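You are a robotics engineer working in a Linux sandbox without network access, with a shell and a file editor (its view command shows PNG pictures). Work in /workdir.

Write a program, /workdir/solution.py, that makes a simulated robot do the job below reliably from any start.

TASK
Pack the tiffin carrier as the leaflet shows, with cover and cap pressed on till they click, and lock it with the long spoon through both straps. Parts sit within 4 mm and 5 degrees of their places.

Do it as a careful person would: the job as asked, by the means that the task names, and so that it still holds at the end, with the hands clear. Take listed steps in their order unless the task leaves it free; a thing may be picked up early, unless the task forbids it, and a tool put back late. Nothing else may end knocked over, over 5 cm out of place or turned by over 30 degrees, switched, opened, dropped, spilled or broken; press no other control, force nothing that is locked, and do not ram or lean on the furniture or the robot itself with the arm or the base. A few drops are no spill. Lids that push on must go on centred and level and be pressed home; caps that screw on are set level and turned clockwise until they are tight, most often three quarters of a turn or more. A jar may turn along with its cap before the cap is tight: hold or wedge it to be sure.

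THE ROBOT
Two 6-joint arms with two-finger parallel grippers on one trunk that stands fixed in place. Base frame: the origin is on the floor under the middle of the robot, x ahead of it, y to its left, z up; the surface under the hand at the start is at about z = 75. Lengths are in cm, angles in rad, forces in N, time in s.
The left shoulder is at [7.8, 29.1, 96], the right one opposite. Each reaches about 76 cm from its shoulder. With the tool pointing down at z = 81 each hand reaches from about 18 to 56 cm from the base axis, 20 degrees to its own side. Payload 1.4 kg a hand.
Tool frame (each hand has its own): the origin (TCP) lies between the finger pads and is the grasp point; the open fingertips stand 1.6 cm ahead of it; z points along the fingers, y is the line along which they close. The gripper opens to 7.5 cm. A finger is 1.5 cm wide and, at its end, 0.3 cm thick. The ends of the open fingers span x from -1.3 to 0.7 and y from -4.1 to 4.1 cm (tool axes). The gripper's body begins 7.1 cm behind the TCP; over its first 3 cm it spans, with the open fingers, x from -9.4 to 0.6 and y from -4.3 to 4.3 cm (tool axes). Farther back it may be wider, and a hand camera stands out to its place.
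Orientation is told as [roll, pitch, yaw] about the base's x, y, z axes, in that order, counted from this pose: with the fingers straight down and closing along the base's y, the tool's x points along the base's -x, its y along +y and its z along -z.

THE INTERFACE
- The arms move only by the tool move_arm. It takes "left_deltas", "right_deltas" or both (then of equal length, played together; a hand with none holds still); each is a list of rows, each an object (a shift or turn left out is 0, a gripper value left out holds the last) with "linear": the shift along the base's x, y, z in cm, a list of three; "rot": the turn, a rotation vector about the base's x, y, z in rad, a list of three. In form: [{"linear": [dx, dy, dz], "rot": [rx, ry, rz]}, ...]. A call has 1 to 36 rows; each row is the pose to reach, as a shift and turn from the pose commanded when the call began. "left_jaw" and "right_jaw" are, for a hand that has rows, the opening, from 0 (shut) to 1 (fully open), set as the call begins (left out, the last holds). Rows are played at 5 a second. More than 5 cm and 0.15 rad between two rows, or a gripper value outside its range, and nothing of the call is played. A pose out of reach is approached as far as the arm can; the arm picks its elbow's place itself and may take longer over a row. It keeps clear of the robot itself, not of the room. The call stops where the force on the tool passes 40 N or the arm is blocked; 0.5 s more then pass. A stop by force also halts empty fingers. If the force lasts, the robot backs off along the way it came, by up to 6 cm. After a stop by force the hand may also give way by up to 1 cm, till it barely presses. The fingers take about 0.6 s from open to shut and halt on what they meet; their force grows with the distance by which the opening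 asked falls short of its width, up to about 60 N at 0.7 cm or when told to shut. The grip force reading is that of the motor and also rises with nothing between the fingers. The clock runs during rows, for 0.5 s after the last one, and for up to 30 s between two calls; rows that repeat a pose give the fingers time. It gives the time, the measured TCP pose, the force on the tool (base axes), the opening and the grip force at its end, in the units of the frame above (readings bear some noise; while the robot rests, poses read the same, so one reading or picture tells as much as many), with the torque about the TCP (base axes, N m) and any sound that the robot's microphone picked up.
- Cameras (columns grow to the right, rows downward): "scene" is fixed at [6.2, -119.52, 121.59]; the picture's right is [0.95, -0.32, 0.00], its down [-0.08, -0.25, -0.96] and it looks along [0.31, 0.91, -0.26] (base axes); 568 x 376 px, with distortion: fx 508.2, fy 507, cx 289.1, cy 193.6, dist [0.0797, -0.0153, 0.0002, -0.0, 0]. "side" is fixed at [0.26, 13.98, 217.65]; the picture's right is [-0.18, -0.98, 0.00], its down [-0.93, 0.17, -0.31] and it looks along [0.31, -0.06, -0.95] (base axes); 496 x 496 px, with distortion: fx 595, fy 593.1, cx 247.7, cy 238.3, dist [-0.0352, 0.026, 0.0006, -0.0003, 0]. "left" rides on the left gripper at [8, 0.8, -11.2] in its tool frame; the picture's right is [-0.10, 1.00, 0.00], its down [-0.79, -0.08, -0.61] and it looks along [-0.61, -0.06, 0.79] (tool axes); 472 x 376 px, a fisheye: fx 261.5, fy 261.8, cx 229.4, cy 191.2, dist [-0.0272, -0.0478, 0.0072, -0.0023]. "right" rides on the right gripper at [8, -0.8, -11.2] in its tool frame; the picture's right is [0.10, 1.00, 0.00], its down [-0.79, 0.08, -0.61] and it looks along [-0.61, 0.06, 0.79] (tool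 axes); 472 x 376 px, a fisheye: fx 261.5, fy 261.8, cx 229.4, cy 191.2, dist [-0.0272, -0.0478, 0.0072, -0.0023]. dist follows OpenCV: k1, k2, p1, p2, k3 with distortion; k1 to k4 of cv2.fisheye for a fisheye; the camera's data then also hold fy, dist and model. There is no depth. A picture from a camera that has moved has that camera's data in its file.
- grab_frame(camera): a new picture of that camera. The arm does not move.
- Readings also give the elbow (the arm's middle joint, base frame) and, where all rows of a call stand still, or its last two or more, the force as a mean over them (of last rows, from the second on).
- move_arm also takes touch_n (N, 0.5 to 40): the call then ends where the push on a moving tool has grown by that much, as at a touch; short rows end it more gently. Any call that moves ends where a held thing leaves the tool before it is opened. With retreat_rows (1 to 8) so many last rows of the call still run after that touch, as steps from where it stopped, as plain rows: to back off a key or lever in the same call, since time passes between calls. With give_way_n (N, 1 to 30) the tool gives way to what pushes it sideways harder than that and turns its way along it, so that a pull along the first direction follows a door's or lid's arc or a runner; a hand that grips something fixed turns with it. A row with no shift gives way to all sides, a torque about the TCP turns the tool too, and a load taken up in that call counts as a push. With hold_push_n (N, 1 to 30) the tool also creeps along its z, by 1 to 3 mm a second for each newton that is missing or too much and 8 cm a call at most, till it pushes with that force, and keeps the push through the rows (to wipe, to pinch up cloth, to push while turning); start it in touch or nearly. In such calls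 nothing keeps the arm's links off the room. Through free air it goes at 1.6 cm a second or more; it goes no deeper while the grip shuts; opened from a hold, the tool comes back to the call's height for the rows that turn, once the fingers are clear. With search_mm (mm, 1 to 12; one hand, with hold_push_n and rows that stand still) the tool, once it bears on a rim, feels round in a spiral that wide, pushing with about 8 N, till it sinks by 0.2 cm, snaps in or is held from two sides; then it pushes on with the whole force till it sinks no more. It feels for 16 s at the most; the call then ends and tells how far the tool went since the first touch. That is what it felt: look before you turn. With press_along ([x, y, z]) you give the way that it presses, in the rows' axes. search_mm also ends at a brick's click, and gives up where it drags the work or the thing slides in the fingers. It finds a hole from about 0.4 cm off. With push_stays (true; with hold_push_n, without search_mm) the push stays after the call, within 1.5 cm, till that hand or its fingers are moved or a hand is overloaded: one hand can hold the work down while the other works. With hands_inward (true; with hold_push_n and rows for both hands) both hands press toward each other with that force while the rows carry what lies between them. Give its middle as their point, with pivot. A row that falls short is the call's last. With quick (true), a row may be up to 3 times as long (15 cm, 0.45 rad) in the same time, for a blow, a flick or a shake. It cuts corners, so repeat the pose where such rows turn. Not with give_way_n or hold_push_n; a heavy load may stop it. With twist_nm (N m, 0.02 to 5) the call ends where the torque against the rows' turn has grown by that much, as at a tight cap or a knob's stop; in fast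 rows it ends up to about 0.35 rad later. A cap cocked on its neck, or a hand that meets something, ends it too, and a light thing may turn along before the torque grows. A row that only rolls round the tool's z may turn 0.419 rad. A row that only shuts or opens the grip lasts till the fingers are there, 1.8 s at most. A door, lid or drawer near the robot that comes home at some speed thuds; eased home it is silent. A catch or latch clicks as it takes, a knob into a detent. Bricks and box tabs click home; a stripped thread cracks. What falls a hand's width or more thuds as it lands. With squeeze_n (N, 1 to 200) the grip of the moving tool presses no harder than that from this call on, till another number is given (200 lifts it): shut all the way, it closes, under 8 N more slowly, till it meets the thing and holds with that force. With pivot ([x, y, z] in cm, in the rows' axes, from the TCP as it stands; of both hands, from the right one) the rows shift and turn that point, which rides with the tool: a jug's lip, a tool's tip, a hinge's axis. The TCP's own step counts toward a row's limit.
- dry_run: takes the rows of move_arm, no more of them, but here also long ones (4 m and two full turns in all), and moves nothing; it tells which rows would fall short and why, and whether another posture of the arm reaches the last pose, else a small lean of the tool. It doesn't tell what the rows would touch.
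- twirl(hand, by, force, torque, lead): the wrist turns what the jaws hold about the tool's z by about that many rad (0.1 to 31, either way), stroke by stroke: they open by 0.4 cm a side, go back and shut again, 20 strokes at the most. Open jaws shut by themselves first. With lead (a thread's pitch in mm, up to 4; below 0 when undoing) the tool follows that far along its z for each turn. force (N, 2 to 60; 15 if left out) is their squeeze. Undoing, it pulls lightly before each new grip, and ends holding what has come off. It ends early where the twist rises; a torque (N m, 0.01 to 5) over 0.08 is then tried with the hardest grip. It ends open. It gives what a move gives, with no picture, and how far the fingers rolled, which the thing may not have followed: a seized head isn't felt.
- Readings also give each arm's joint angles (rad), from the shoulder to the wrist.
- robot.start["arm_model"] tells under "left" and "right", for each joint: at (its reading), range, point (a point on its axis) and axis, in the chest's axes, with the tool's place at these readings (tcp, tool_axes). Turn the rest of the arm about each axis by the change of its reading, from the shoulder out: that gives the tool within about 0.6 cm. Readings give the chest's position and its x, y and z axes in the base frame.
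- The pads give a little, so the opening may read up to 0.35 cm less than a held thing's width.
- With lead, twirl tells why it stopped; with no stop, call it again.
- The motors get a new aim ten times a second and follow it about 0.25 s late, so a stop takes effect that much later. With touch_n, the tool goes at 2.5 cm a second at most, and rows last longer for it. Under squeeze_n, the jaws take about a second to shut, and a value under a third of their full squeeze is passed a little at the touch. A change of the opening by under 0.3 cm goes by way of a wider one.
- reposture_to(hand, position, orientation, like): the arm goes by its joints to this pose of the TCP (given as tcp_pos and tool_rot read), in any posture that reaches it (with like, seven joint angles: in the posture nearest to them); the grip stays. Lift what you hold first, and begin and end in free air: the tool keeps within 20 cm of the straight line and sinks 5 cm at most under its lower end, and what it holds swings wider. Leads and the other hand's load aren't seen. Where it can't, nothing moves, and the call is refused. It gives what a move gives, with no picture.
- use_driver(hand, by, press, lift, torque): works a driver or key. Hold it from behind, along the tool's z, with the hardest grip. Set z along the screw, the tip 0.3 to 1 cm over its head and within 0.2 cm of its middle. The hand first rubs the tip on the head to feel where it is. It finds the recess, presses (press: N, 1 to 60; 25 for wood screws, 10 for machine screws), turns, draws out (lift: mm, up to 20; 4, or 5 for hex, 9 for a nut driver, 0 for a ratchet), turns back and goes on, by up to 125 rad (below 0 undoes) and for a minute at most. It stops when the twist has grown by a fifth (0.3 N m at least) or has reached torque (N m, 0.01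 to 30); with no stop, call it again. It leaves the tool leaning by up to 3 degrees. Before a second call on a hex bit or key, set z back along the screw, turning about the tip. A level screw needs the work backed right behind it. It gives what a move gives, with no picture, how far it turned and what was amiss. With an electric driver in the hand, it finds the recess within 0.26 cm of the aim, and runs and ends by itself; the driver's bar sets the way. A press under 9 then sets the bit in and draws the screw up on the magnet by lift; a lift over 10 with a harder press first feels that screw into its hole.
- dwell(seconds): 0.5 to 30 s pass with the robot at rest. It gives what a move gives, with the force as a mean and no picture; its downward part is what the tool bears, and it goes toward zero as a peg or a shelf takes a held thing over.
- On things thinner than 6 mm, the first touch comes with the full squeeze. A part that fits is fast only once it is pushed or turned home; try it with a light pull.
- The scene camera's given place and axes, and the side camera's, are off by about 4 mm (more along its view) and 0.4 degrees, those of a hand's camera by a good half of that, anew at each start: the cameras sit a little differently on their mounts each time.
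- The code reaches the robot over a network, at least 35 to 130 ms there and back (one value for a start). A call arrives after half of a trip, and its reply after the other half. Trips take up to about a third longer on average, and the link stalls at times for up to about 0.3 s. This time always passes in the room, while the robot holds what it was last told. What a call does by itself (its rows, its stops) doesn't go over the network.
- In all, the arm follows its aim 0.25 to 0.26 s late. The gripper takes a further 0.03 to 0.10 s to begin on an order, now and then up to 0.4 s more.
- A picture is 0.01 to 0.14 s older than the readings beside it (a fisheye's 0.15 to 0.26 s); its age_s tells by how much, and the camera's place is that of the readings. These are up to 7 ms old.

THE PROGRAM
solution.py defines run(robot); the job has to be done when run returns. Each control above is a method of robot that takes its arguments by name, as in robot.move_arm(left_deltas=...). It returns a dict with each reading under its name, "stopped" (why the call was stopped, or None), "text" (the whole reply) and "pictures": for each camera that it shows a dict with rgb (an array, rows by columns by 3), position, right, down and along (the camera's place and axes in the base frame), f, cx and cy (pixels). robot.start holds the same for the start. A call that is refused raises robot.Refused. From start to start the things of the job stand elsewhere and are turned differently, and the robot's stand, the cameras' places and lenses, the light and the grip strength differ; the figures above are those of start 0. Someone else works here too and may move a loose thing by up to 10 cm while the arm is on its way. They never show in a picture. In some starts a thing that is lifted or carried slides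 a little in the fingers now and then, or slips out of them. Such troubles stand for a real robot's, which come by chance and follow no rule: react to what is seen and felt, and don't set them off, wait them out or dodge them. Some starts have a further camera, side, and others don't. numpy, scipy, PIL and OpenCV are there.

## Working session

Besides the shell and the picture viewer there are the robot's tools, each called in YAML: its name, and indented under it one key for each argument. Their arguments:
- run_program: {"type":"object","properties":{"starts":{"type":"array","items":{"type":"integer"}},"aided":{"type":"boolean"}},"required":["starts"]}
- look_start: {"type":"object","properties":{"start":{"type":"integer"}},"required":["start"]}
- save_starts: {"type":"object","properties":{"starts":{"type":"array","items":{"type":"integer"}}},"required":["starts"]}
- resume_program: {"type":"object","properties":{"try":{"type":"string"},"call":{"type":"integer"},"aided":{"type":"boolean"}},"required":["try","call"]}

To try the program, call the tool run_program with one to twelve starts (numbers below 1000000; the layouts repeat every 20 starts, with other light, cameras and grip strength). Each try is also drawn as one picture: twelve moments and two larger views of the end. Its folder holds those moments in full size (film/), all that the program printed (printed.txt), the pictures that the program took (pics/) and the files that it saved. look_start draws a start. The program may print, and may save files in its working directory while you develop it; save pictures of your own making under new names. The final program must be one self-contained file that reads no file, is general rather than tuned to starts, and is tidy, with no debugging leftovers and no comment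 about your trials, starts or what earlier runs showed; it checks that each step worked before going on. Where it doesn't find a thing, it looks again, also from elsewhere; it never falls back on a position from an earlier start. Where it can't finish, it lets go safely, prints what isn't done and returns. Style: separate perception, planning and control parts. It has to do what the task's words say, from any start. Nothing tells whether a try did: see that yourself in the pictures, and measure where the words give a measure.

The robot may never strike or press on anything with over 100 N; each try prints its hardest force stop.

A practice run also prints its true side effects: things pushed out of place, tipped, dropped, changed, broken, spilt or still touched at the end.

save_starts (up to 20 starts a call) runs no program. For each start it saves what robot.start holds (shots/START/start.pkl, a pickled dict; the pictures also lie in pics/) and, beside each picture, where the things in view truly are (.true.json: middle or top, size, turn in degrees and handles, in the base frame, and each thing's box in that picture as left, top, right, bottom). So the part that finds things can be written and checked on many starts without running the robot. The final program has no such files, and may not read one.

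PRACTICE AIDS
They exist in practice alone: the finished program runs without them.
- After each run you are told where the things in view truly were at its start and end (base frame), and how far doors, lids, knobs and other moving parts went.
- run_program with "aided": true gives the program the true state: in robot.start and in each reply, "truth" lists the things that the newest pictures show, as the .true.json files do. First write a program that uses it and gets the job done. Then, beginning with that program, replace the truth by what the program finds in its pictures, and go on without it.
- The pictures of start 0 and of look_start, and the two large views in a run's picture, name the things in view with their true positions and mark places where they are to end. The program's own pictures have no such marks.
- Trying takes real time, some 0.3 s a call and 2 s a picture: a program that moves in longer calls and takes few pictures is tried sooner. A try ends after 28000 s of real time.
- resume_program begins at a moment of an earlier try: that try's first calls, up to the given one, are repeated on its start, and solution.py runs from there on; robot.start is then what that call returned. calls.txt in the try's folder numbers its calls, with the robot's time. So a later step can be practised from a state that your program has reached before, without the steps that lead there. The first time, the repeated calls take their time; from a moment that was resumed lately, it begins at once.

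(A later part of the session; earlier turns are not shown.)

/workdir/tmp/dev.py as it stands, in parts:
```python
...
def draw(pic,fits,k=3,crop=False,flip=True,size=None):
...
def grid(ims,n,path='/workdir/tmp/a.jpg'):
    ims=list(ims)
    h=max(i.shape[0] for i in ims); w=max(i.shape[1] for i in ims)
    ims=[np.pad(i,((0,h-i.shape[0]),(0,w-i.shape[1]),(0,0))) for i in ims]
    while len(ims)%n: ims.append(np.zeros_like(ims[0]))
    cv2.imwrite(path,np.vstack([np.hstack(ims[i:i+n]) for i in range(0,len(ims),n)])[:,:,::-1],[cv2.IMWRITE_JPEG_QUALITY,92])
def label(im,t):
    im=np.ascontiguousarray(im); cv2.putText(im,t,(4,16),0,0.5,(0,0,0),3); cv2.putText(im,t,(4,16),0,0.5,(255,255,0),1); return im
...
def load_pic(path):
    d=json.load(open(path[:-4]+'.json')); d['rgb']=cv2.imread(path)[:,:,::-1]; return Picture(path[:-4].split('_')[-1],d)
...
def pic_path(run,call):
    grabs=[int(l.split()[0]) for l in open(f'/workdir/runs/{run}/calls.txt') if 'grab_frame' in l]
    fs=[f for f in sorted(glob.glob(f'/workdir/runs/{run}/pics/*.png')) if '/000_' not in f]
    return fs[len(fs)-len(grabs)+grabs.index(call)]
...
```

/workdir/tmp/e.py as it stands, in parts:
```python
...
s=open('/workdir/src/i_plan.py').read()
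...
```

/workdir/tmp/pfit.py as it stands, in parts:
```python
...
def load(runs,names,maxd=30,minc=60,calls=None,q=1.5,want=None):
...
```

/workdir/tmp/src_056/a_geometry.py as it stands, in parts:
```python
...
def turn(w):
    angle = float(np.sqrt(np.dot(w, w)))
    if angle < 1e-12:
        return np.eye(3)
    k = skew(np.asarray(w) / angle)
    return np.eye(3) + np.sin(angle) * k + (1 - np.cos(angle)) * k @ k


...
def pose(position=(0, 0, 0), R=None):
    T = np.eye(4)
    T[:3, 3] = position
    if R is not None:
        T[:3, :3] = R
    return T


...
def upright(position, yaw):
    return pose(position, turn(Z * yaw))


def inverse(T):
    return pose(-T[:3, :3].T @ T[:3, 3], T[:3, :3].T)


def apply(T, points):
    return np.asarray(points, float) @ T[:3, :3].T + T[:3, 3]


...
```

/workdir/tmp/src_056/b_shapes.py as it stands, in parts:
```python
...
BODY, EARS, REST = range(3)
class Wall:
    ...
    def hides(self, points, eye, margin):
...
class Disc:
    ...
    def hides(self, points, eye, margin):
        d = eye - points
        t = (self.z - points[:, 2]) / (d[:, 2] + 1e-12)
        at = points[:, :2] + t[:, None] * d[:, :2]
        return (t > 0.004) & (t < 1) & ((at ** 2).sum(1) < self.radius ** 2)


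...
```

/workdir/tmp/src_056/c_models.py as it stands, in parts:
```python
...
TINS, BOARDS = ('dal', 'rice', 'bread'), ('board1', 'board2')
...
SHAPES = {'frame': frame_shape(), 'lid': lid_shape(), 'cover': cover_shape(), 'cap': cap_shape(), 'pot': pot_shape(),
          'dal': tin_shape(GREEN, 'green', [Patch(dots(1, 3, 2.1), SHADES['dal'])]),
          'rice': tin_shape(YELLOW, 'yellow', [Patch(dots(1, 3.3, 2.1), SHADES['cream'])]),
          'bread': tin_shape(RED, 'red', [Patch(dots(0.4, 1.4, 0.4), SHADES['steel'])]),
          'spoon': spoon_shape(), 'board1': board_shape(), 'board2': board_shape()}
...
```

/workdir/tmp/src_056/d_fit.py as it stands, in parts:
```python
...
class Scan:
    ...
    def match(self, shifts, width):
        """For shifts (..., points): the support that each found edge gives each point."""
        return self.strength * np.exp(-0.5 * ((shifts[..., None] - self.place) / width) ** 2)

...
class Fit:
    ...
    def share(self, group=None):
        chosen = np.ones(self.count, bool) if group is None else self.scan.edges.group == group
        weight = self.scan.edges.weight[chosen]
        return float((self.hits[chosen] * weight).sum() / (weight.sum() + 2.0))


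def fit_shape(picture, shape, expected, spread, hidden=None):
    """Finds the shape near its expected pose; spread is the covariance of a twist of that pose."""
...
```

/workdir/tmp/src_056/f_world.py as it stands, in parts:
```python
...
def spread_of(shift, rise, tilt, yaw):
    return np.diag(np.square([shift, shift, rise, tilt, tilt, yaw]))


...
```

```bash
cd /workdir/tmp; export OMP_NUM_THREADS=1 OPENBLAS_NUM_THREADS=1; cat > z2.py <<'E'
from dev import *
import harness
run='056_start129'
job,_=pickle.load(open('/workdir/runs/054_start115/ck/516.pkl','rb')); W0=job.world
print({n:(W0.parent[n],W0.local[n][:3,3].round(2)) for n in W0.local})
F=upright((47.6,-11.8,75),np.radians(-68.5)); ims=[]
for p in ('563_left','564_right','569_left','570_right','577_right','583_left'):
    pic=load_pic(f'/workdir/runs/{run}/pics/{p}.png'); h=pic.camera
    lid=F@pose(Z*W0.local['lid'][2,3])
    def hid(names,P):
        B=[(SHAPES[n],P[n]) for n in names]
        return lambda pts: np.any([s.hides(apply(inverse(q),pts),inverse(q)[:3,3],margin=.2) for s,q in B],0)
    rel=inverse(pic.given)@lid
    best=None
    rng=np.random.default_rng(1)
    for k in range(25):
        r0=pose(0*Z,turn(rng.normal(0,.04,3)*(k>0)))@rel
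        f=fit_shape(pic,SHAPES['lid'],r0,spread_of(.6,.6,.04,.06))
        if f and (best is None or f.share()>best.share()): best=f
    L=best.relative; Fr=L@pose(-Z*W0.local['lid'][2,3])
    P={'lid':L,**{n:Fr@pose(Z*W0.local[n][2,3]) for n in TINS}}
    ff=fit_shape(pic,SHAPES['frame'],Fr,np.diag(np.square([.3,.3,.05,.02,.02,.03])),hid(P,P))
    P['frame']=ff.relative
    out=[]
    for x in (0.6,0.8,1.0,1.2,1.4,1.6):
        f=fit_shape(pic,SHAPES['spoon'],ff.relative@pose((x,0,13.6)),np.diag(np.square([.03,.08,.08,.01,.01,.01])),hid(P,P))
        out.append('%.1f:%.1f/%.2f/%.2f/%.2f'%(x,f.score,f.share(),f.share(EARS),f.share(REST)))
        if x==1.0: keep=f
    f=fit_shape(pic,SHAPES['spoon'],ff.relative@pose((1.4,0,13.6)),np.diag(np.square([.3,.08,.08,.01,.01,.01])),hid(P,P))
    print(p,'lid %.2f frame %.2f'%(best.share(),ff.share()),(inverse(ff.relative)@L)[:3,3],'free',(inverse(ff.relative)@f.relative)[:3,3]); print('   ',*out)
    ims.append(label(draw(pic,[best,f],k=6,crop=True,size=520),p))
grid(ims,3)
E
python3 z2.py
```

```text
{'board1': (None, array([44.69, 16.15, 74.95])), 'board2': (None, array([ 48.86, -37.71,  74.96])), 'lid': ('frame', array([-0.13,  0.06, 12.35])), 'cap': ('pot', array([0.06, 0.01, 1.84])), 'dal': ('frame', array([0.08, 0.16, 0.39])), 'rice': ('frame', array([0.02, 0.12, 4.46])), 'bread': ('frame', array([0.09, 0.08, 8.44])), 'cover': ('dal', array([ 0.01, -0.05,  2.22])), 'pot': ('bread', array([ 0.07, -0.09,  0.41])), 'frame': (None, array([45.34, -5.76, 75.  ])), 'spoon': ('frame', array([-1.23, -0.02, 13.55]))}
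563_left lid 0.77 frame 0.70 [ 0.25  0.09 12.36] free [ 1.63  0.05 13.68]
    0.6:31.5/0.64/0.53/0.08 0.8:31.1/0.63/0.65/0.08 1.0:32.0/0.64/0.66/0.12 1.2:29.8/0.63/0.61/0.15 1.4:28.2/0.57/0.33/0.12 1.6:29.6/0.59/0.43/0.14
564_right lid 0.84 frame 0.72 [ 0.17  0.15 12.33] free [ 1.64  0.11 13.69]
    0.6:31.1/0.66/0.00/0.37 0.8:35.2/0.86/0.00/0.87 1.0:38.2/0.87/0.00/0.86 1.2:42.1/0.82/0.00/0.77 1.4:44.2/0.88/0.00/0.89 1.6:45.9/0.89/0.00/0.91
569_left lid 0.79 frame 0.85 [ 0.16  0.14 12.37] free [ 1.12  0.04 13.61]
    0.6:39.2/0.84/0.57/0.71 0.8:43.5/0.87/0.69/0.77 1.0:45.3/0.87/0.69/0.77 1.2:45.7/0.90/0.79/0.81 1.4:42.0/0.87/0.59/0.84 1.6:40.0/0.83/0.36/0.82
570_right lid 0.82 frame 0.66 [-0.05 -0.19 12.35] free [ 1.23 -0.13 13.59]
    0.6:21.1/0.58/0.00/0.30 0.8:28.6/0.91/0.00/0.88 1.0:36.3/0.93/0.00/0.89 1.2:39.5/0.93/0.00/0.89 1.4:34.2/0.91/0.00/0.86 1.6:31.7/0.89/0.00/0.81
577_right lid 0.86 frame 0.80 [ 0.06  0.15 12.28] free [ 1.01  0.06 13.56]
    0.6:55.7/0.73/0.22/0.45 0.8:57.7/0.79/0.46/0.57 1.0:65.0/0.84/0.62/0.66 1.2:62.1/0.80/0.83/0.47 1.4:61.6/0.79/0.75/0.46 1.6:57.1/0.75/0.61/0.46
583_left lid 0.77 frame 0.81 [ 0.08  0.07 12.37] free [ 1.23 -0.03 13.62]
    0.6:46.0/0.86/0.57/0.74 0.8:48.3/0.89/0.73/0.73 1.0:47.2/0.86/0.50/0.78 1.2:48.6/0.87/0.50/0.81 1.4:49.3/0.86/0.42/0.83 1.6:47.9/0.85/0.37/0.84
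```

View /workdir/tmp/a.jpg

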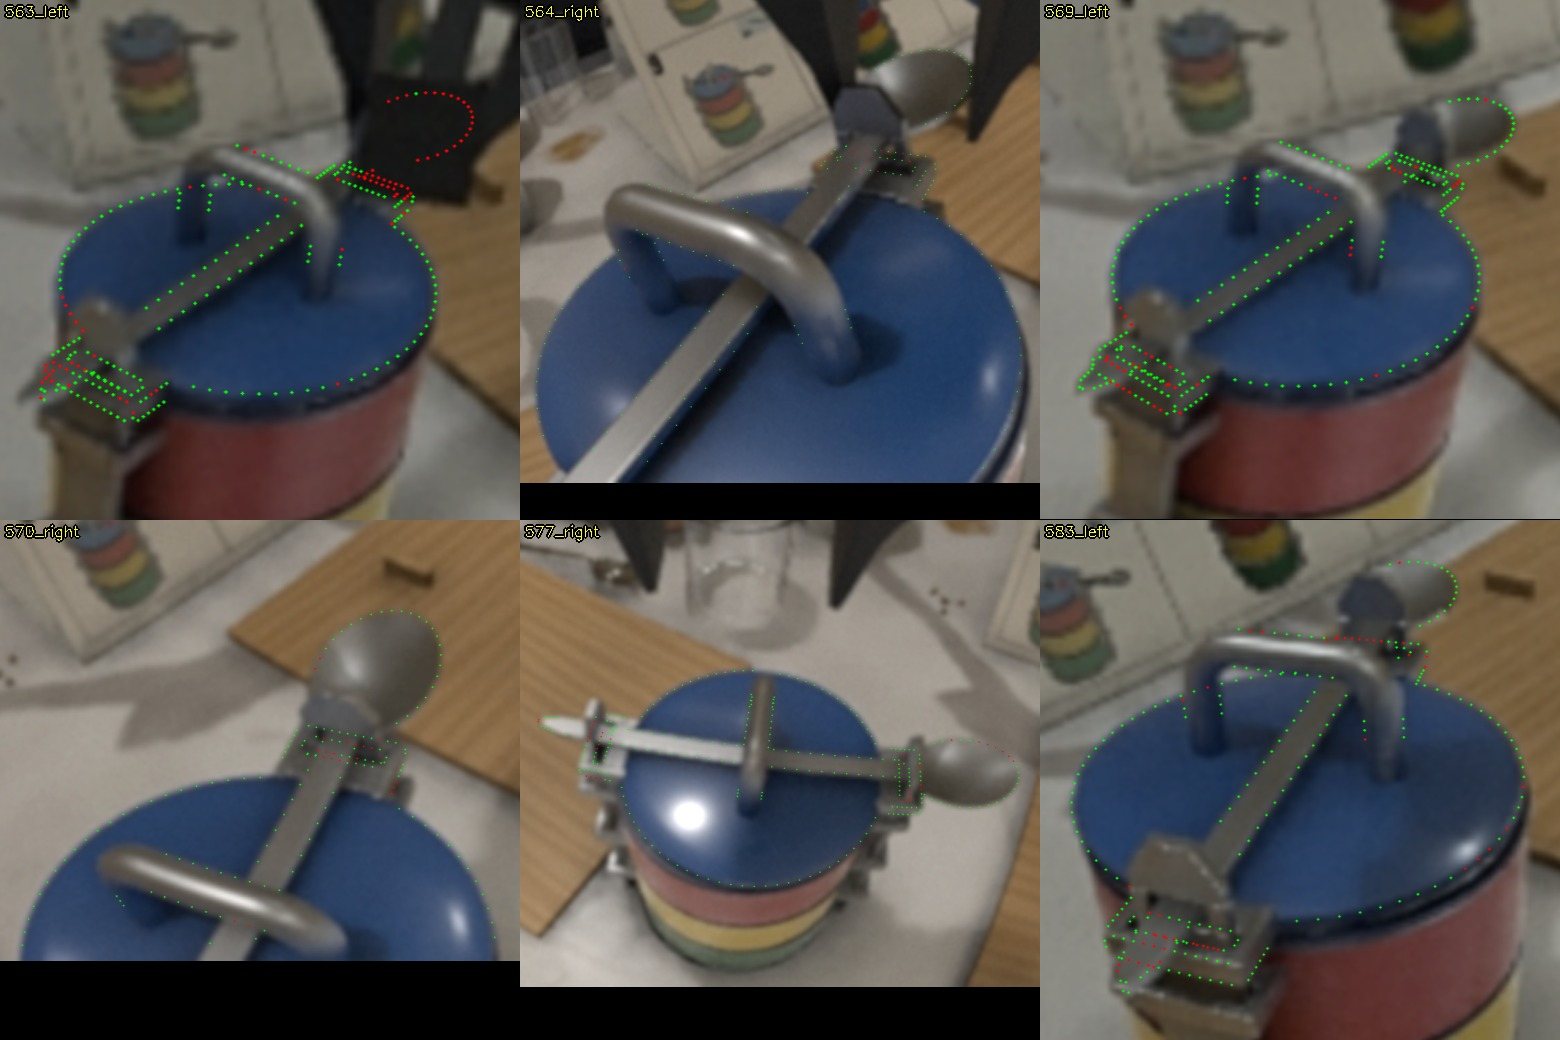

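```bash
cd /workdir; grep -H "== seated spoon" runs/0[3-5]*/calls.log | python3 -c "
import sys,re,numpy as np
R=[]
for l in sys.stdin:
    m=re.match(r'runs/(\w+)/.*spoon \[([^\]]*)\] [\d.]+ \[([^\]]*)\]',l)
    e=np.array(m[2].split(),float); t=np.array(m[3].split(),float)
    if abs(t[2]-1.95)<.01 and np.hypot(*t[:2])<3: R.append((m[1],abs(e[0]),np.hypot(*t[:2])))
for r in R: print('%s %.2f %.2f;'%r,end=' ')
A=np.array([r[1:] for r in R]); print(); print(len(A),A.mean(0),A.std(0),(A[:,0]-A[:,1]).mean(),(A[:,0]-A[:,1]).std())
"; grep -n "def seat_error" -A12 src/*.py; grep -n "STRAP_FACES\|^SLOT\|SLOT =" src/c_models.py; sed -n 1,60p src/p_job.py; sed -n 1,59p src/o_handling.py
```

```text
030_start40 1.92 1.75; 030_start40 1.38 1.34; 030_start41 1.23 1.30; 030_start43 1.54 1.40; 030_start44 1.36 1.39; 030_start46 1.45 1.41; 030_start47 1.39 1.36; 030_start48 1.39 1.42; 030_start53 1.47 1.63; 030_start54 1.28 1.33; 032_start51 1.37 1.49; 033_start25 1.40 1.58; 034_start24 1.51 1.48; 034_start40 1.51 1.62; 034_start45 1.38 1.43; 034_start49 1.44 1.43; 034_start52 1.50 1.40; 034_start56 1.49 1.52; 034_start57 1.44 1.40; 034_start58 1.39 1.56; 034_start59 1.54 1.50; 036_start50 1.42 1.50; 038_start58 1.22 1.30; 039_start58 1.26 1.34; 041_start60 1.48 1.50; 041_start61 1.53 1.60; 041_start62 1.43 1.50; 041_start63 1.52 1.60; 041_start65 1.41 1.30; 041_start66 1.40 1.53; 041_start67 1.32 1.48; 041_start68 1.33 1.44; 041_start69 1.50 1.61; 041_start70 1.48 1.52; 041_start71 1.40 1.40; 045_start60 1.46 1.50; 047_start60 1.44 1.40; 049_start87 1.43 1.61; 049_start88 1.47 1.70; 049_start89 1.32 1.43; 050_start88 1.42 1.52; 050_start92 1.23 1.34; 052_start97 1.47 1.41; 053_start106 1.30 1.46; 053_start109 1.38 1.39; 053_start110 1.22 1.17; 053_start111 1.49 1.60; 053_start112 1.15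 1.30; 053_start113 1.25 1.26; 053_start114 1.21 1.21; 053_start116 1.27 1.30; 053_start119 1.44 1.40; 054_start115 1.23 1.30; 055_start118 1.30 1.49; 
54 [1.39925926 1.44806395] [0.12241175 0.12079855] -0.04880468687343284 0.08744221424479057
src/h_grips.py:135:def seat_error(name, local):
src/h_grips.py-136-    """How far a part, posed in the axes of what it sits on, is shifted and turned from its seat."""
src/h_grips.py-137-    miss = min((twist_between(seat, local) for seat in seat_poses(name)), key=lambda twist: np.linalg.norm(twist[3:]))
src/h_grips.py-138-    return float(np.linalg.norm(miss[:3])), tilt_of(local) if name in ROUND else float(np.linalg.norm(miss[3:]))
src/h_grips.py-139-
src/h_grips.py-140-
src/h_grips.py-141-def awkwardness(name, seats):
src/h_grips.py-142-    """A cost, by hand and seat, for feeding the spoon in from another side than the hand's own, where the other hand can't watch."""
src/h_grips.py-143-    return 3 * (name == 'spoon') * np.square(1 - np.multiply.outer((1, -1), seats[..., 1, 0]))
src/h_grips.py-144-
src/h_grips.py-145-
src/h_grips.py-146-def gates_of(name):
src/h_grips.py-147-    """The narrow places on a part's way in: how far before the seat each comes, and the points of the part that meet it."""
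39:PLATE_RADIUS, PLATE, STRAP_FACES, STRAP_HALF, STRAP_TOP, SLOT = 5.0, 0.3, (5.49, 5.76), 0.86, 15.22, (13.42, 14.04)
101:        xs, ys = s * np.array(STRAP_FACES), (-STRAP_HALF, STRAP_HALF)


# ======================================================================================
# The job.
# ======================================================================================

class Job:
    MOST_TROUBLES, MOST_ROUNDS = 12, 36

    def __init__(self, robot):
        self.rig = Rig(robot)
        self.world, self.planner, self.watch = self.rig.world, self.rig.planner, Watch(self.rig)
        self.hands = Handling(self.watch)
        self.todo, self.transfer = list(ORDER), None

    def run(self):
        try:
            self.watch.discover()
            self.persist(self.place_frame)
            while self.todo:
                self.persist(self.pack, self.todo[0])
                del self.todo[0]
            self.persist(self.inspect)
        except Exception as trouble:
            print('Stopped:', trouble)
            self.let_go()
        print('Not done: ' + ', '.join(self.todo) if self.todo else 'The carrier is packed and locked.')

    def persist(self, step, *arguments):
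        """Repeats a step till it reports that its aim is met, clearing up after each trouble."""
        troubled, troubles, self.planner.barred = False, 0, []
        for _ in range(self.MOST_ROUNDS):
            try:
                if troubled:
                    self.hands.recover()
                    troubled = False
                self.watch.catch_up()
                if step(*arguments):
                    return
            except Trouble as trouble:
                troubled, troubles = True, troubles + 1
                if troubles > self.MOST_TROUBLES:
                    raise
                print('Taking it up again:', trouble)
                if self.transfer:
                    self.planner.note_failure(self.transfer)
                    self.transfer = None
        raise Trouble('too many attempts')

    def carry_out(self, transfer):
        self.transfer = transfer
        if transfer is None:
            raise Trouble('no way to go on was found')
        if self.world.parent[transfer.name] not in HANDS:
            self.planner.setbacks = 0
            self.hands.pick(transfer)
            if transfer.final or transfer.goal is None:
                return
        if transfer.final:
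            self.hands.seat(transfer)


# ======================================================================================
# Control 5: taking things up and putting them down.
# ======================================================================================

class Handling:
    def __init__(self, watch):
        self.watch, self.rig, self.world, self.planner = watch, watch.rig, watch.world, watch.planner
        self.fitting, self.clicked, self.put_down = None, set(), set()

    def confirm(self, hand, name):
        self.world.shake(name, 0.08)
        view = self.rig.look(hand)
        if self.watch.observe(view, [name])[0] <= GOOD:
            self.watch.lost.add(name)
            raise Trouble('the %s is not where it was' % name)
        if name == 'cap' and right_way_round(self.world, [view]) < -1:
            self.world.revise(name, overturn(name))
            raise Trouble('the cap lies the other way up')
        if self.world.parent[name] is None:
            self.world.settle(name)

    def holds(self, hand, name):
        width = width_of(name, inverse(self.world.pose(name)) @ self.world.pose(hand))
        return max(0.4 * width, width - 1.0) < self.rig.arms[hand].opening < width + 0.6

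    def is_home(self, name):
        """Whether a part was last seen at its seat, and clicked if it has to."""
        if self.world.parent[name] != SEATS[name][0] or name in self.watch.lost or (name in PRESSED and name not in self.clicked):
            return False
        shift, turned = seat_error(name, self.world.local[name])
        return name in PRESSED or (shift < 0.36 and turned < 0.075)

    def sink(self, hand, tool, beyond, free):
        """Lowers the open fingers to a pose, aiming some way beyond it, and further if they stay short of it."""
        for further in (0, 0.2, 0.4):
            self.rig.go(hand, shifted(tool, -Z * (beyond + further)), 0.5, free=free and not further)
            short = (self.world.pose(hand) - tool)[2, 3]
            if short < 0.12:
                break
        if short > 0.5:
            raise Trouble('the fingers are held up')

    def pick(self, transfer):
        rig, world, name, hand, grip = self.rig, self.world, transfer.name, transfer.hand, transfer.grip

        def above(height):
            return shifted(world.pose(name) @ grip, Z * height)
        self.watch.park(other_hand(hand))
        clear = apply(world.pose(name), cloud_of(name))[:, 2].max() - apply(above(0), (0.7, 0, 1.6))[2] + 0.8
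        top, odd = max(self.planner.lift(name), clear + 1), transfer.goal is None
        rig.travel(hand, above(top), width_of(name, grip) + transfer.spare, (hand, np.array([above(top), above(top / 2), above(0)])))
        self.confirm(hand, name)
        for height in np.linspace(top, clear, int((top - clear) / 5.5) + 2)[1:]:
            rig.go(hand, above(height))
            self.confirm(hand, name)
        rig.trim(hand, above(clear), np.eye(4), (0.15, 0.1, 0.3, 0.03, 0.03, 0.02), -Z)
        rig.go(hand, above(0.9), 0.8, free=not odd)
```

View /workdir/runs/056_start128/film.png

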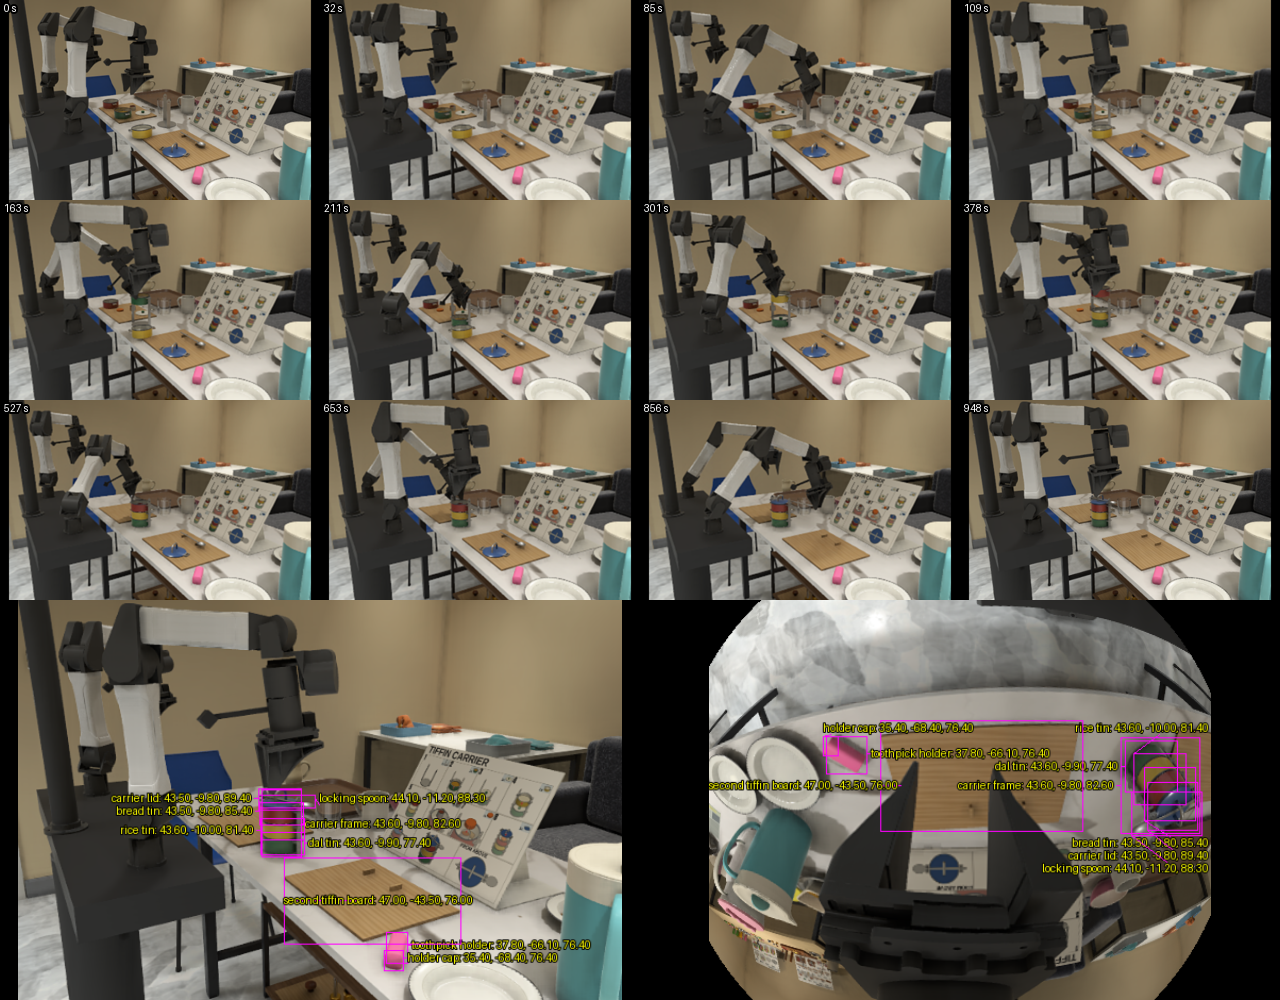

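```bash
cd /workdir; cat src/i_plan.py | sed -n 100,490p
```

```text
class Transfer:
    """A thing, the hand and grip to take it with, and the pose to bring it to, if that is known yet; final if that is its seat."""

    def __init__(self, name, hand, grip, goal, cost, final=False, spare=GRIP_SPARE):
        self.name, self.hand, self.grip, self.goal, self.cost, self.final, self.spare = name, hand, grip, goal, cost, final, spare


class Planner:
    HOVER, BERTH = 6.0, 3.0
    WRIST = Block(corners((-8.8, 2.9), (-3.7, 3.7), (-10, 2.6)))

    def __init__(self, world):
        self.world = world
        self.rests, self.returns, self.barred = None, 0, []
        self.failed, self.setbacks, self.relayed = [], 0, []

    def note_failure(self, transfer):
        self.failed.append(transfer)
        self.setbacks += 1

    def distrust(self, name, grips):
        """A cost, by hand and grip, for being like a grip that has failed."""
        costs = np.zeros((len(HANDS), len(grips)))
        for transfer in self.failed:
            alike = np.linalg.norm((grips - transfer.grip)[:, :3, :3], axis=(1, 2)) < 0.4
            costs[HANDS.index(transfer.hand)] += 0.6 * alike * (transfer.name == name)
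        return costs

    def held_amiss(self, name):
        """Whether a thing has met more than one setback since it was taken up, or is held so that the fingers would meet the carrier."""
        if self.world.parent[name] not in HANDS:
            return False
        grip = self.grips(name)[0]
        low = name == 'pot' and vertices(hand_solids(WIDTHS[name])[:4], grip)[..., 2].min() < gates_of(name)[0][0] + 0.05
        by_stem = width_of(name, grip[0]) == STEM_WIDTH
        return low or by_stem or self.setbacks > 1

    def joints(self, hand, tools):
        """The true joint angles for tool poses in the room."""
        return self.world.kinematics[hand].solve(inverse(self.world.stand(hand)) @ tools)

    def room(self, hand, tools):
        """How much spare the arm has, in rad at its joints; its own body and the poses that it could not pass count alike."""
        arm = self.world.kinematics[hand]
        room = np.minimum(arm.room(self.joints(hand, tools) - self.world.joint_error(hand)), 0.07 * arm.body_gap(tools))
        for barred in (tool for holder, tool in self.barred if holder == hand):
            room = np.minimum(room, 0.07 * (np.linalg.norm((tools - barred) * (6, 6, 6, 1), axis=(-2, -1)) - 1.5))
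        return room

    def strain(self, hand, tools):
        return tightness(self.room(hand, tools), 0.06, 0.35)

    def obstacles(self, but=()):
        world = self.world
        clouds = [apply(world.pose(name), cloud_of(name)) for name in world.local
                  if name not in BOARDS and name not in but and world.parent[name] not in HANDS]
        rests = np.zeros((0, 3)) if self.rests is None or 'rests' in but else apply(self.rests, SPOON_RESTS)
        return np.vstack(clouds + [rests])

    def floor_gap(self, points):
        return (points[..., 2] - TABLE - BOARD * (self.world.over_boards(points) > -0.25)).min(-1)

    def footroom(self, hand, tool):
        """How far a hand could sink from a pose till it, or what it holds, meets the table or a board."""
        world = self.world
        points = [vertices([bulk_of(name)], (tool @ world.local[name])[None]) for name in world.children(hand)]
        return float(self.floor_gap(np.hstack(points + [vertices(hand_solids(world.postures[hand].opening), tool[None])]))[0])

    def trespass(self, points):
        """Beyond the boards stand other things, which are not mapped."""
        beyond = self.world.beyond_boards(points) - 1 - 0.4 * np.maximum(points[..., 2] - TABLE - 10, 0)
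        return 0.15 * np.square(np.maximum(beyond, 0)).max(-1)

    def overhang(self, points, care=0.1):
        """A cost for holding a thing where it would fall off the table, and with some care for where it might bounce off."""
        short = self.world.before_boards(points)
        return np.clip(short, 0, 6) + care * np.clip(short + 0.7 * (points[..., 2] - TABLE - 2), 0, 10)

    def crowding(self, tools, opening, points):
        """A cost, by pose, for the gripper being close to some points or to the table."""
        solids = hand_solids(opening)
        body = vertices(solids[4:], tools)
        return (tightness(gaps(solids, tools, points), 0.2, 1.8) + tightness(self.floor_gap(body), 0.8, 3) + self.trespass(body)
                + tightness(self.floor_gap(vertices(solids[:4], tools)), 0.08, 0.15))

    def brushing(self, tools, points):
        """The same, by hand and pose, for the wrist."""
        return np.array([tightness(self.wrist_gap(hand, tools, points), 1.0, 3.5) for hand in HANDS])

    def blindness(self, name, tools, points):
        """A cost, by pose, for some points being in the way of the camera as it comes down on a cap or pot."""
        if name not in ROLLING:
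            return 0.0
        place, eyes = self.world.pose(name)[:3, 3], (tools @ self.world.mounts[HANDS[0]])[:, :3, 3] + Z * 4
        return 5 * np.clip(1.9 - KDTree(points).query(np.linspace(place, eyes, 16)[3:])[0].min(0), 0, 1)

    def grips(self, name):
        """The grips to choose from, with their costs by hand; a held thing has only the one."""
        holder = self.world.parent[name]
        if holder in HANDS:
            return inverse(self.world.local[name])[None], np.array([[0 if hand == holder else np.inf] for hand in HANDS])
        grips, costs = grips_of(name)
        if name == 'spoon':
            grips = pose(Z * self.bowl_rise()) @ grips
        return grips, costs + self.distrust(name, grips)

    def bowl_rise(self):
        """How much higher than thought the spoon's bowl must be to lie on the ground under it, as when the spoon is on its back."""
        bowl = apply(self.world.pose('spoon'), BOWL)
        return max(0.0, TABLE + BOARD * (self.world.over_boards(bowl) > -0.5) + BOWL_RADII[2] - bowl[2])

    def lift(self, name):
        """How far straight up the fingers have to go from a thing to be clear."""
        return self.HOVER if self.world.parent[name] is None or name == 'spoon' else max(self.HOVER, run_up(name)[2])

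    def headroom(self, hand):
        """How far an empty hand should rise to be above the things around it."""
        tool, points = self.world.pose(hand), self.obstacles()
        near = points[np.linalg.norm(points[:, :2] - tool[:2, 3], axis=1) < 7]
        rises = np.arange(0, near[:, 2].max(initial=TABLE + 3) + 3.5 - tool[2, 3], 0.5)
        return max((rise for rise in rises if self.room(hand, shifted(tool, Z * rise)) > 0.02), default=0.0)

    def stands_level(self, name):
        return self.world.parent[name] is None and tilt_of(self.world.pose(name)) < 0.03

    def effort(self, name, places, way, spare, points=None):
        """The cost, by hand, place and grip, of holding a thing anywhere on a straight way from these places."""
        tools = places[:, None] @ self.grips(name)[0]
        ways = np.reshape(way, (-1, 1, 3)) + 0 * tools[..., :3, 3]
        _, first, back = np.unique(np.round(tools.reshape(-1, 16), 2) + 0.0, axis=0, return_index=True, return_inverse=True)
        shape, tools, ways = tools.shape[:2], tools.reshape(-1, 4, 4)[first], ways.reshape(-1, 3)[first]

        def at(share, chosen=slice(None)):
            moved = tools[chosen].copy()
            moved[:, :3, 3] += share * ways[chosen]
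            return moved
        costs = np.array([np.maximum(self.strain(hand, at(0)), self.strain(hand, at(1))) for hand in HANDS])
        useful = np.isfinite(costs).any(0)
        if points is not None and useful.any():
            shares = np.linspace(0, 1, int(np.linalg.norm(ways[0]) / 2.5) + 2)
            costs[:, useful] += np.max([self.crowding(at(share, useful), WIDTHS[name] + spare, points) for share in shares], 0)
            costs[:, useful] += self.brushing(at(0, useful), points)
        return costs[:, back.ravel()].reshape((2,) + shape)

    def picking(self, name, points):
        """The cost, by hand and grip, of taking a thing up from where it is."""
        (grips, costs), place = self.grips(name), self.world.pose(name)
        if self.world.parent[name] in HANDS:
            return costs
        return costs + self.blindness(name, place @ grips, points) + self.effort(name, place[None], Z * self.lift(name), GRIP_SPARE, points)[:, 0]

    def seating(self, name, points):
        seats = self.world.pose(SEATS[name][0]) @ seat_poses(name)
        costs = self.effort(name, seats, seats[:, :3, :3] @ run_up(name), RELEASE_SPARE, points)
        return seats, costs + (self.overhang((seats @ pose(run_up(name)))[:, :3, 3]) + awkwardness(name, seats))[..., None]

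    def _best(self, name, costs, goals, final=False):
        hand, goal, grip = np.unravel_index(np.argmin(costs), costs.shape)
        cost = float(costs[hand, goal, grip])
        return Transfer(name, HANDS[hand], self.grips(name)[0][grip], goals[goal], cost, final) if np.isfinite(cost) else None

    def to_seat(self, name):
        """The best way to take a part straight to its seat, or None."""
        points = self.obstacles(but=[name])
        seats, costs = self.seating(name, points)
        return self._best(name, costs + self.picking(name, points)[:, None], seats, final=True)

    def to_any(self, name, goals, extra):
        """The best way to put a thing down at one of some goals, each with a cost of its own, or None."""
        if not len(goals):
            return None
        points = self.obstacles(but=[name])
        costs = self.picking(name, points)[:, None] + extra[:, None]
        rough = (costs + self.effort(name, goals, Z * self.HOVER, RELEASE_SPARE)).min((0, 2))
        for chosen in np.split(np.argsort(rough), (16, 48, 112))[:3]:
            if np.isfinite(rough[chosen]).any():
                best = self._best(name, costs[:, chosen] + self.effort(name, goals[chosen], Z * self.HOVER, RELEASE_SPARE, points), goals[chosen])
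                if best:
                    return best
        return None

    def to_spot(self, name, onward=None, shunned=None):
        """The best way to put a thing down on a free spot from which it is easy to go on; onward is that cost by hand and grip."""
        goals = self.spots(name, 3.0, np.arange(0, 2 * np.pi, np.pi / 2 if name in ROUND else np.pi / 6))
        others = self.obstacles(but=[name])
        if shunned is not None:
            others = np.vstack([others, ring(PLATE_RADIUS + 2, 0, 16) + shunned, shunned])
        crowded = tightness(free_room(name, goals, others), 1.5, 5.0)
        goals, crowded = goals[np.isfinite(crowded)], crowded[np.isfinite(crowded)]
        tools = goals[:, None] @ grips_of(name)[0]
        again = np.array([self.strain(hand, tools) for hand in HANDS]) + grips_of(name)[1] + (0 if onward is None else onward[:, None])
        way = np.linalg.norm(goals[:, :3, 3] - self.world.pose(name)[:3, 3], axis=1)
        return self.to_any(name, goals, again.min((0, 2)) + crowded + 0.02 * way)

    def lies_oddly(self, name):
        """Whether a cap or pot has tumbled, or lies in the carrier beside its seat."""
        world, parent = self.world, self.world.parent[name]
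        return name in ROLLING and parent not in HANDS and (tilt_of(world.pose(name)) > 0.2 or (parent and seat_error(name, world.local[name])[0] > 0.8))

    def to_hand(self, name):
        """The best way to take up a part that lies oddly, with a grip that lets it be put down better; or None."""
        place, points, options = self.world.pose(name), self.obstacles(but=[name]), []
        if name in ROLLING and self.world.parent[name] is not None:
            points = np.vstack([points, apply(self.world.pose('bread'), TIN_MOUTH)])
        grips, costs = stem_grips(place) if name == 'spoon' else odd_grips(name, place)
        tools, widths = place @ grips, np.array([width_of(name, grip) for grip in grips])
        costs = costs + self.distrust(name, grips)
        costs += [np.maximum(self.strain(hand, tools), self.strain(hand, pose(Z * self.lift(name)) @ tools)) for hand in HANDS]
        for width, spare in itertools.product(set(widths), (GRIP_SPARE, 1.4, 0.9)):
            chosen = np.flatnonzero((widths == width) & np.isfinite(costs).any(0))
            for opening in (width, width + spare / 2):
                chosen = chosen[gaps(hand_solids(opening), tools[chosen], points) > 0.05] if len(chosen) else chosen
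            if len(chosen):
                around = np.vstack([points, apply(place, cloud_of(name))])
                total = costs[:, chosen] + np.max([self.crowding(pose(Z * rise) @ tools[chosen], width + spare, around) for rise in (0, 0.7, 2, 4)], 0)
                total += self.brushing(tools[chosen], points) + self.blindness(name, tools[chosen], self.obstacles(but=[name]))
                hand, best = np.unravel_index(np.argmin(total), total.shape)
                options.append(Transfer(name, HANDS[hand], grips[chosen[best]], None, float(total[hand, best]) - spare / 2, spare=spare))
        return min((option for option in options if np.isfinite(option.cost)), key=lambda option: option.cost, default=None)

    def to_topple(self, name):
        """The best way to put a held cap or pot down aslant, so that it falls upright or else at least onto its side; or None."""
        local, others = self.world.local[name], self.obstacles(but=[name])
        slants = np.array([pose(0 * Z, tool_axes(0, lean, roll) @ local[:3, :3])
                           for lean in np.arange(-0.9, 1.0, 0.1) for roll in np.arange(-0.9, 1.0, 0.15)])
        slants[:, :2, 3], slants[:, 2, 3] = -slants[:, :2, 2] * HEIGHTS[name] / 2, -(slants[:, 2, :3] @ cloud_of(name).T).min(1)
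        spots = self.spots(name, 4.0, np.arange(12) * np.pi / 6)
        crowded = tightness(free_room(name, spots, others), 2.5, 7.0)
        costs = unsteadiness(name, np.arccos(np.clip(slants[:, 2, 2], -1, 1)))
        costs += self.crowding(pose(Z * TABLE) @ slants @ inverse(local), WIDTHS[name] + RELEASE_SPARE, others[:0])
        best = np.argsort(costs)[:8]
        way = np.linalg.norm(spots[:, :3, 3] - self.world.pose(name)[:3, 3], axis=1)
        again = np.min([self.strain(hand, np.array([grip_at(place, 0, 0.2, TABLE) for place in spots[:, :3, 3]])) for hand in HANDS], 0)
        goals, costs = (spots[:, None] @ slants[best]).reshape(-1, 4, 4), ((crowded + again + 0.02 * way)[:, None] + costs[best]).ravel()
        dragged = poses_of(goals[:, :3, 3] + 1.6 * drag_of(name, goals), goals[:, :3, :3])
        leaving = self.effort(name, dragged, Z * self.HOVER, RELEASE_SPARE, others)[HANDS.index(self.world.parent[name]), :, 0]
        return self.to_any(name, goals, costs + np.minimum(leaving, 12))

    def toward_rests(self):
        """The bowl of a spoon that lies flat is hard to grip: the next transfer that takes it back to its rests by the stem, or None."""
        if self.held_amiss('spoon'):
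            grip = self.grips('spoon')[0]
            room = gaps(hand_solids(width_of('spoon', grip[0])), grip, SPOON_RESTS)
            return self.to_any('spoon', self.rests[None], tightness(room, 0.3, 1.0))
        if self.world.parent['spoon'] is None and self.world.pose('spoon')[2, 3] < self.rests[2, 3] - 0.6 and self.returns < 4:
            self.returns += 1
            return self.to_hand('spoon')
        return None

    def toward_seat(self, name):
        """The next transfer for a part: to its seat, or else to a spot from which that is easier."""
        for other in set(self.world.held()) - {name}:
            return self.to_spot(other)
        if self.lies_oddly(name):
            return self.to_hand(name)
        if name == 'spoon' and (back := self.toward_rests()):
            return back
        direct = None if self.held_amiss(name) else self.to_seat(name)
        if direct and (self.world.parent[name] is not None or direct.cost < (12 if name == 'spoon' else 4)):
            return direct
        if name in self.world.held():
            return self.to_spot(name) or (self.to_topple(name) if name in ROLLING else None)
        relay = self.to_spot(name, self.seating(name, self.obstacles(but=[name]))[1].min(1))
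        if relay and (direct is None or relay.cost + 2 + 4 * self.relayed.count(name) < direct.cost):
            self.relayed.append(name)
            return relay
        return direct or (self.to_hand(name) if name == 'spoon' else None) or self.clear_around(name)

    def clear_around(self, name):
        """Takes the nearest loose part away from a thing that can't be gripped."""
        place = self.world.pose(name)[:3, 3]
        near = sorted((np.linalg.norm(self.world.pose(other)[:3, 3] - place), other) for other in self.loose() if other not in (name, 'spoon'))
        return next(filter(None, (self.to_spot(other, shunned=place) for distance, other in near if distance < 16)), None)

    def loose(self):
        return [name for name in ORDER if self.world.parent[name] is None]

    def spots(self, name, step, yaws):
        """Poses in which a thing would stand level, on the table or on a board; the spoon's are a little above that."""
        world, radius = self.world, RADII[name] + 0.8
        boards = np.vstack(world.board_corners())
        low, high = boards.min(0) + (2.5, 4, 0), boards.max(0) - (0, 4, 0)
        poses = np.array([upright(place, yaw) for place in corners(*map(np.arange, low[:2], high[:2], (step, step)), (TABLE,)) for yaw in yaws])
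        points = spines(name, poses)
        inside = world.over_boards(points)
        level = (inside > radius).all(1) | (inside < -radius).all(1)
        within = (points[..., :2] >= low[:2] - 0.01).all(-1) & (points[..., 1] < high[1]) & (world.beyond_boards(points) < -radius - 1)
        poses[:, 2, 3] += BOARD * (inside[:, 0] > 0) + 3.2 * (name == 'spoon')
        return poses[level & within.all(1)]

    def station_costs(self, stations):
        """For poses of the frame: how hard it is to bring every part there."""
        total, middle = np.zeros(len(stations)), upright((36, 0, TABLE), np.pi / 2)
        for name in self.loose():
            grips, grip_costs = grips_of(name)
            seats = pose(Z * (seat_height(name) - SEATS[name][1][2])) @ seat_poses(name)[::3 if name in ROUND else 1]
            tools = (middle @ seats)[:, None] @ grips
            fitting = self.crowding(tools.reshape(-1, 4, 4), WIDTHS[name] + RELEASE_SPARE, apply(middle, cloud_of('frame'))).reshape(tools.shape[:2])
            picking = np.minimum(self.picking(name, self.obstacles(but=[name, 'frame'])), grip_costs + (25 if name == 'spoon' else 5))
            easiest = np.full(len(stations), 40.0)
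            for hand, costs, awkward in zip(HANDS, picking[:, None] + fitting, awkwardness(name, stations[:, None] @ seats)):
                best = np.argsort(costs.ravel())[:150]
                seat, grip = np.unravel_index(best, costs.shape)
                ends = [stations[:, None] @ (seats[seat] @ pose(share * run_up(name)) @ grips[grip]) for share in (0, 1)]
                starts = (stations[:, None] @ seats[seat] @ pose(run_up(name)))[..., :3, 3]
                strains = np.maximum(*(self.strain(hand, end) for end in ends))
                easiest = np.minimum(easiest, (costs.ravel()[best] + strains + awkward[:, seat] + self.overhang(starts)).min(1))
            total += easiest
        return total

    def toward_station(self):
        """The next transfer that gets the frame to a good place to work at; None once it stands at one."""
        for other in set(self.world.held()) - {'frame'}:
            return self.to_spot(other)
        world, stations = self.world, self.spots('frame', 2.0, np.arange(8) * np.pi / 8)
        rooms = {name: free_room('frame', stations, apply(world.pose(name), cloud_of(name))) for name in self.loose()}
        crowded = sum(np.minimum(tightness(room, 2.0, 4.5), np.inf if name == 'spoon' else 3.0) for name, room in rooms.items())
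        stations, crowded = stations[crowded < 7], crowded[crowded < 7]
        *costs, staying = self.station_costs(np.concatenate([stations, world.pose('frame')[None]]))
        way = np.linalg.norm(stations[:, :3, 3] - world.pose('frame')[:3, 3], axis=1)
        costs = costs + crowded + 1.5 * (stations[:, 2, 3] > TABLE) + 0.05 * way
        move = self.to_any('frame', np.concatenate([stations, stations @ upright((0, 0, 0), np.pi)]), np.tile(costs, 2))
        if self.stands_level('frame') and (move is None or staying < move.cost + 2):
            return None
        for name in self.loose():
            if move and world.parent['frame'] is None and free_room('frame', move.goal[None], apply(world.pose(name), cloud_of(name)))[0] < 2.0:
                return self.to_spot(name, shunned=move.goal[:3, 3])
        return move

    def arm_points(self, hand):
        """Points on a hand, on what it holds and on its forearm."""
        world = self.world
        tool, joints, _ = world.kinematics[hand].chain(world.true_joints(hand))
        links = [spaced(a, b, 3) + side for a, b in zip(joints[2:4], joints[3:5]) for side in 4 * np.vstack([np.eye(3), -np.eye(3)])]
        held = [apply(world.pose(name), cloud_of(name)) for name in world.children(hand)]
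        own = np.vstack([spaced(a, b, 4, 0) for solid in hand_solids(world.postures[hand].opening) for a, b, _, _ in solid.edges()])
        return np.vstack([apply(world.pose(hand), own), *links, *held])

    def wrist_gap(self, hand, tools, points, reach=4.0):
        return gaps([self.WRIST], self.world.kinematics[hand].wrist(tools), points, reach)

    def hand_gap(self, hand, tools, opening, points, reach):
        """How near some points are to a hand and its wrist, at each pose."""
        return np.minimum(gaps(hand_solids(opening), tools, points, reach), self.wrist_gap(hand, tools, points, reach))

    def clearance(self, hand, tools, opening, points, other_arm):
        """The least room, at each pose, around a hand and what it holds; the other arm needs a wider berth than the things."""
        room = [self.hand_gap(hand, tools, opening, points, 4.0), self.hand_gap(hand, tools, opening, other_arm, 4.0 + self.BERTH) - self.BERTH,
                self.floor_gap(vertices(hand_solids(opening), tools))]
        for name in self.world.children(hand):
            places = tools @ self.world.local[name]
            room += [gaps([bulk_of(name)], places, points), self.floor_gap(vertices([bulk_of(name)], places))]
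        return np.min(room, 0)

    def hazard(self, hand, tools, opening):
        """A cost for passing low near things that may have been moved, and for carrying where a fall would do harm."""
        world = self.world
        body = vertices(hand_solids(opening), tools)
        lowest, cost = body[..., 2].min(1), 0.5 * self.trespass(body)
        for name in world.children(hand):
            load = vertices([bulk_of(name)], tools @ world.local[name])
            lowest = np.minimum(lowest, load[..., 2].min(1))
            cost += np.clip(0.4 * (self.floor_gap(load) - 3), 0, 2) + self.overhang(load.mean(1), 0.6)
        near = [np.clip(apply(world.pose(name), cloud_of(name))[:, 2].max() + 2 - lowest, 0, 1)
                * (np.linalg.norm(tools[:, :2, 3] - world.pose(name)[:2, 3], axis=1) < 17) for name in self.loose()]
        return cost + 2.5 * np.max(near, 0, initial=0)

    def route(self, hand, target, opening):
        """Tool poses from here to a target, round the arm's foot, by the way of least toll; or None."""
        lattice = Lattice(self.world.pose(hand), target, self.world.kinematics[hand].base)
        around, ends = (self.obstacles(), self.arm_points(other_hand(hand))), np.array([self.world.pose(hand), target])
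        end_gaps, least_room = self.clearance(hand, ends, opening, *around), min(0.03, self.room(hand, ends).min() - 0.01)

        def tolls(tools, slack):
            """The cost of each centimetre at some poses. Right above its ends a way may be as narrow as it is there."""
            room, toll = self.room(hand, tools), np.full(len(tools), np.inf)
            tools, reached = tools[room > least_room], room > least_room
            gap = self.clearance(hand, tools, opening, *around)
            aside = np.linalg.norm(tools[:, None, :2, 3] - ends[:, :2, 3], axis=-1) + 0.3 * np.abs(tools[:, None, 2, 3] - ends[:, 2, 3])
            narrow = np.where(gap > np.minimum((end_gaps + 0.4 * aside).min(1), 1.0) - slack, 3 * np.square(np.maximum(3 - gap, 0)), np.inf)
            toll[reached] = 1 + narrow + 20 * np.maximum(0.2 - room[reached], 0) + self.hazard(hand, tools, opening)
            return toll
        toll = tolls(lattice.tools(lattice.nodes), 0.1)
        for _ in range(8):
            path = lattice.cheapest(toll)
            if path is None:
                break
            for rounding in (8, 2):
                steps = lattice.rounded(path, rounding)
                blocked = np.isinf(tolls(lattice.tools(steps), 0.55))
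                if not blocked.any():
```

```bash
cd /workdir/tmp; cat > z3.py <<'E'
from dev import *
run=sys.argv[1]; a,b,st=map(float,sys.argv[2:5])
G=[(int(l.split()[0]),float(l.split()[1])) for l in open(f'/workdir/runs/{run}/calls.txt') if 'grab_frame' in l]
sel=[g for g in G if a<=g[1]<=b][::int(st)][:30]
ims=[label(cv2.resize(cv2.imread(pic_path(run,c))[::-1,::-1,::-1],None,fx=.55,fy=.55,interpolation=cv2.INTER_AREA),'%d %.0fs %s'%(c,t,pic_path(run,c).split('_')[-1][0])) for c,t in sel]
grid(ims,6)
E
python3 z3.py 056_start128 400 680 2
```

```text
(no output)
```

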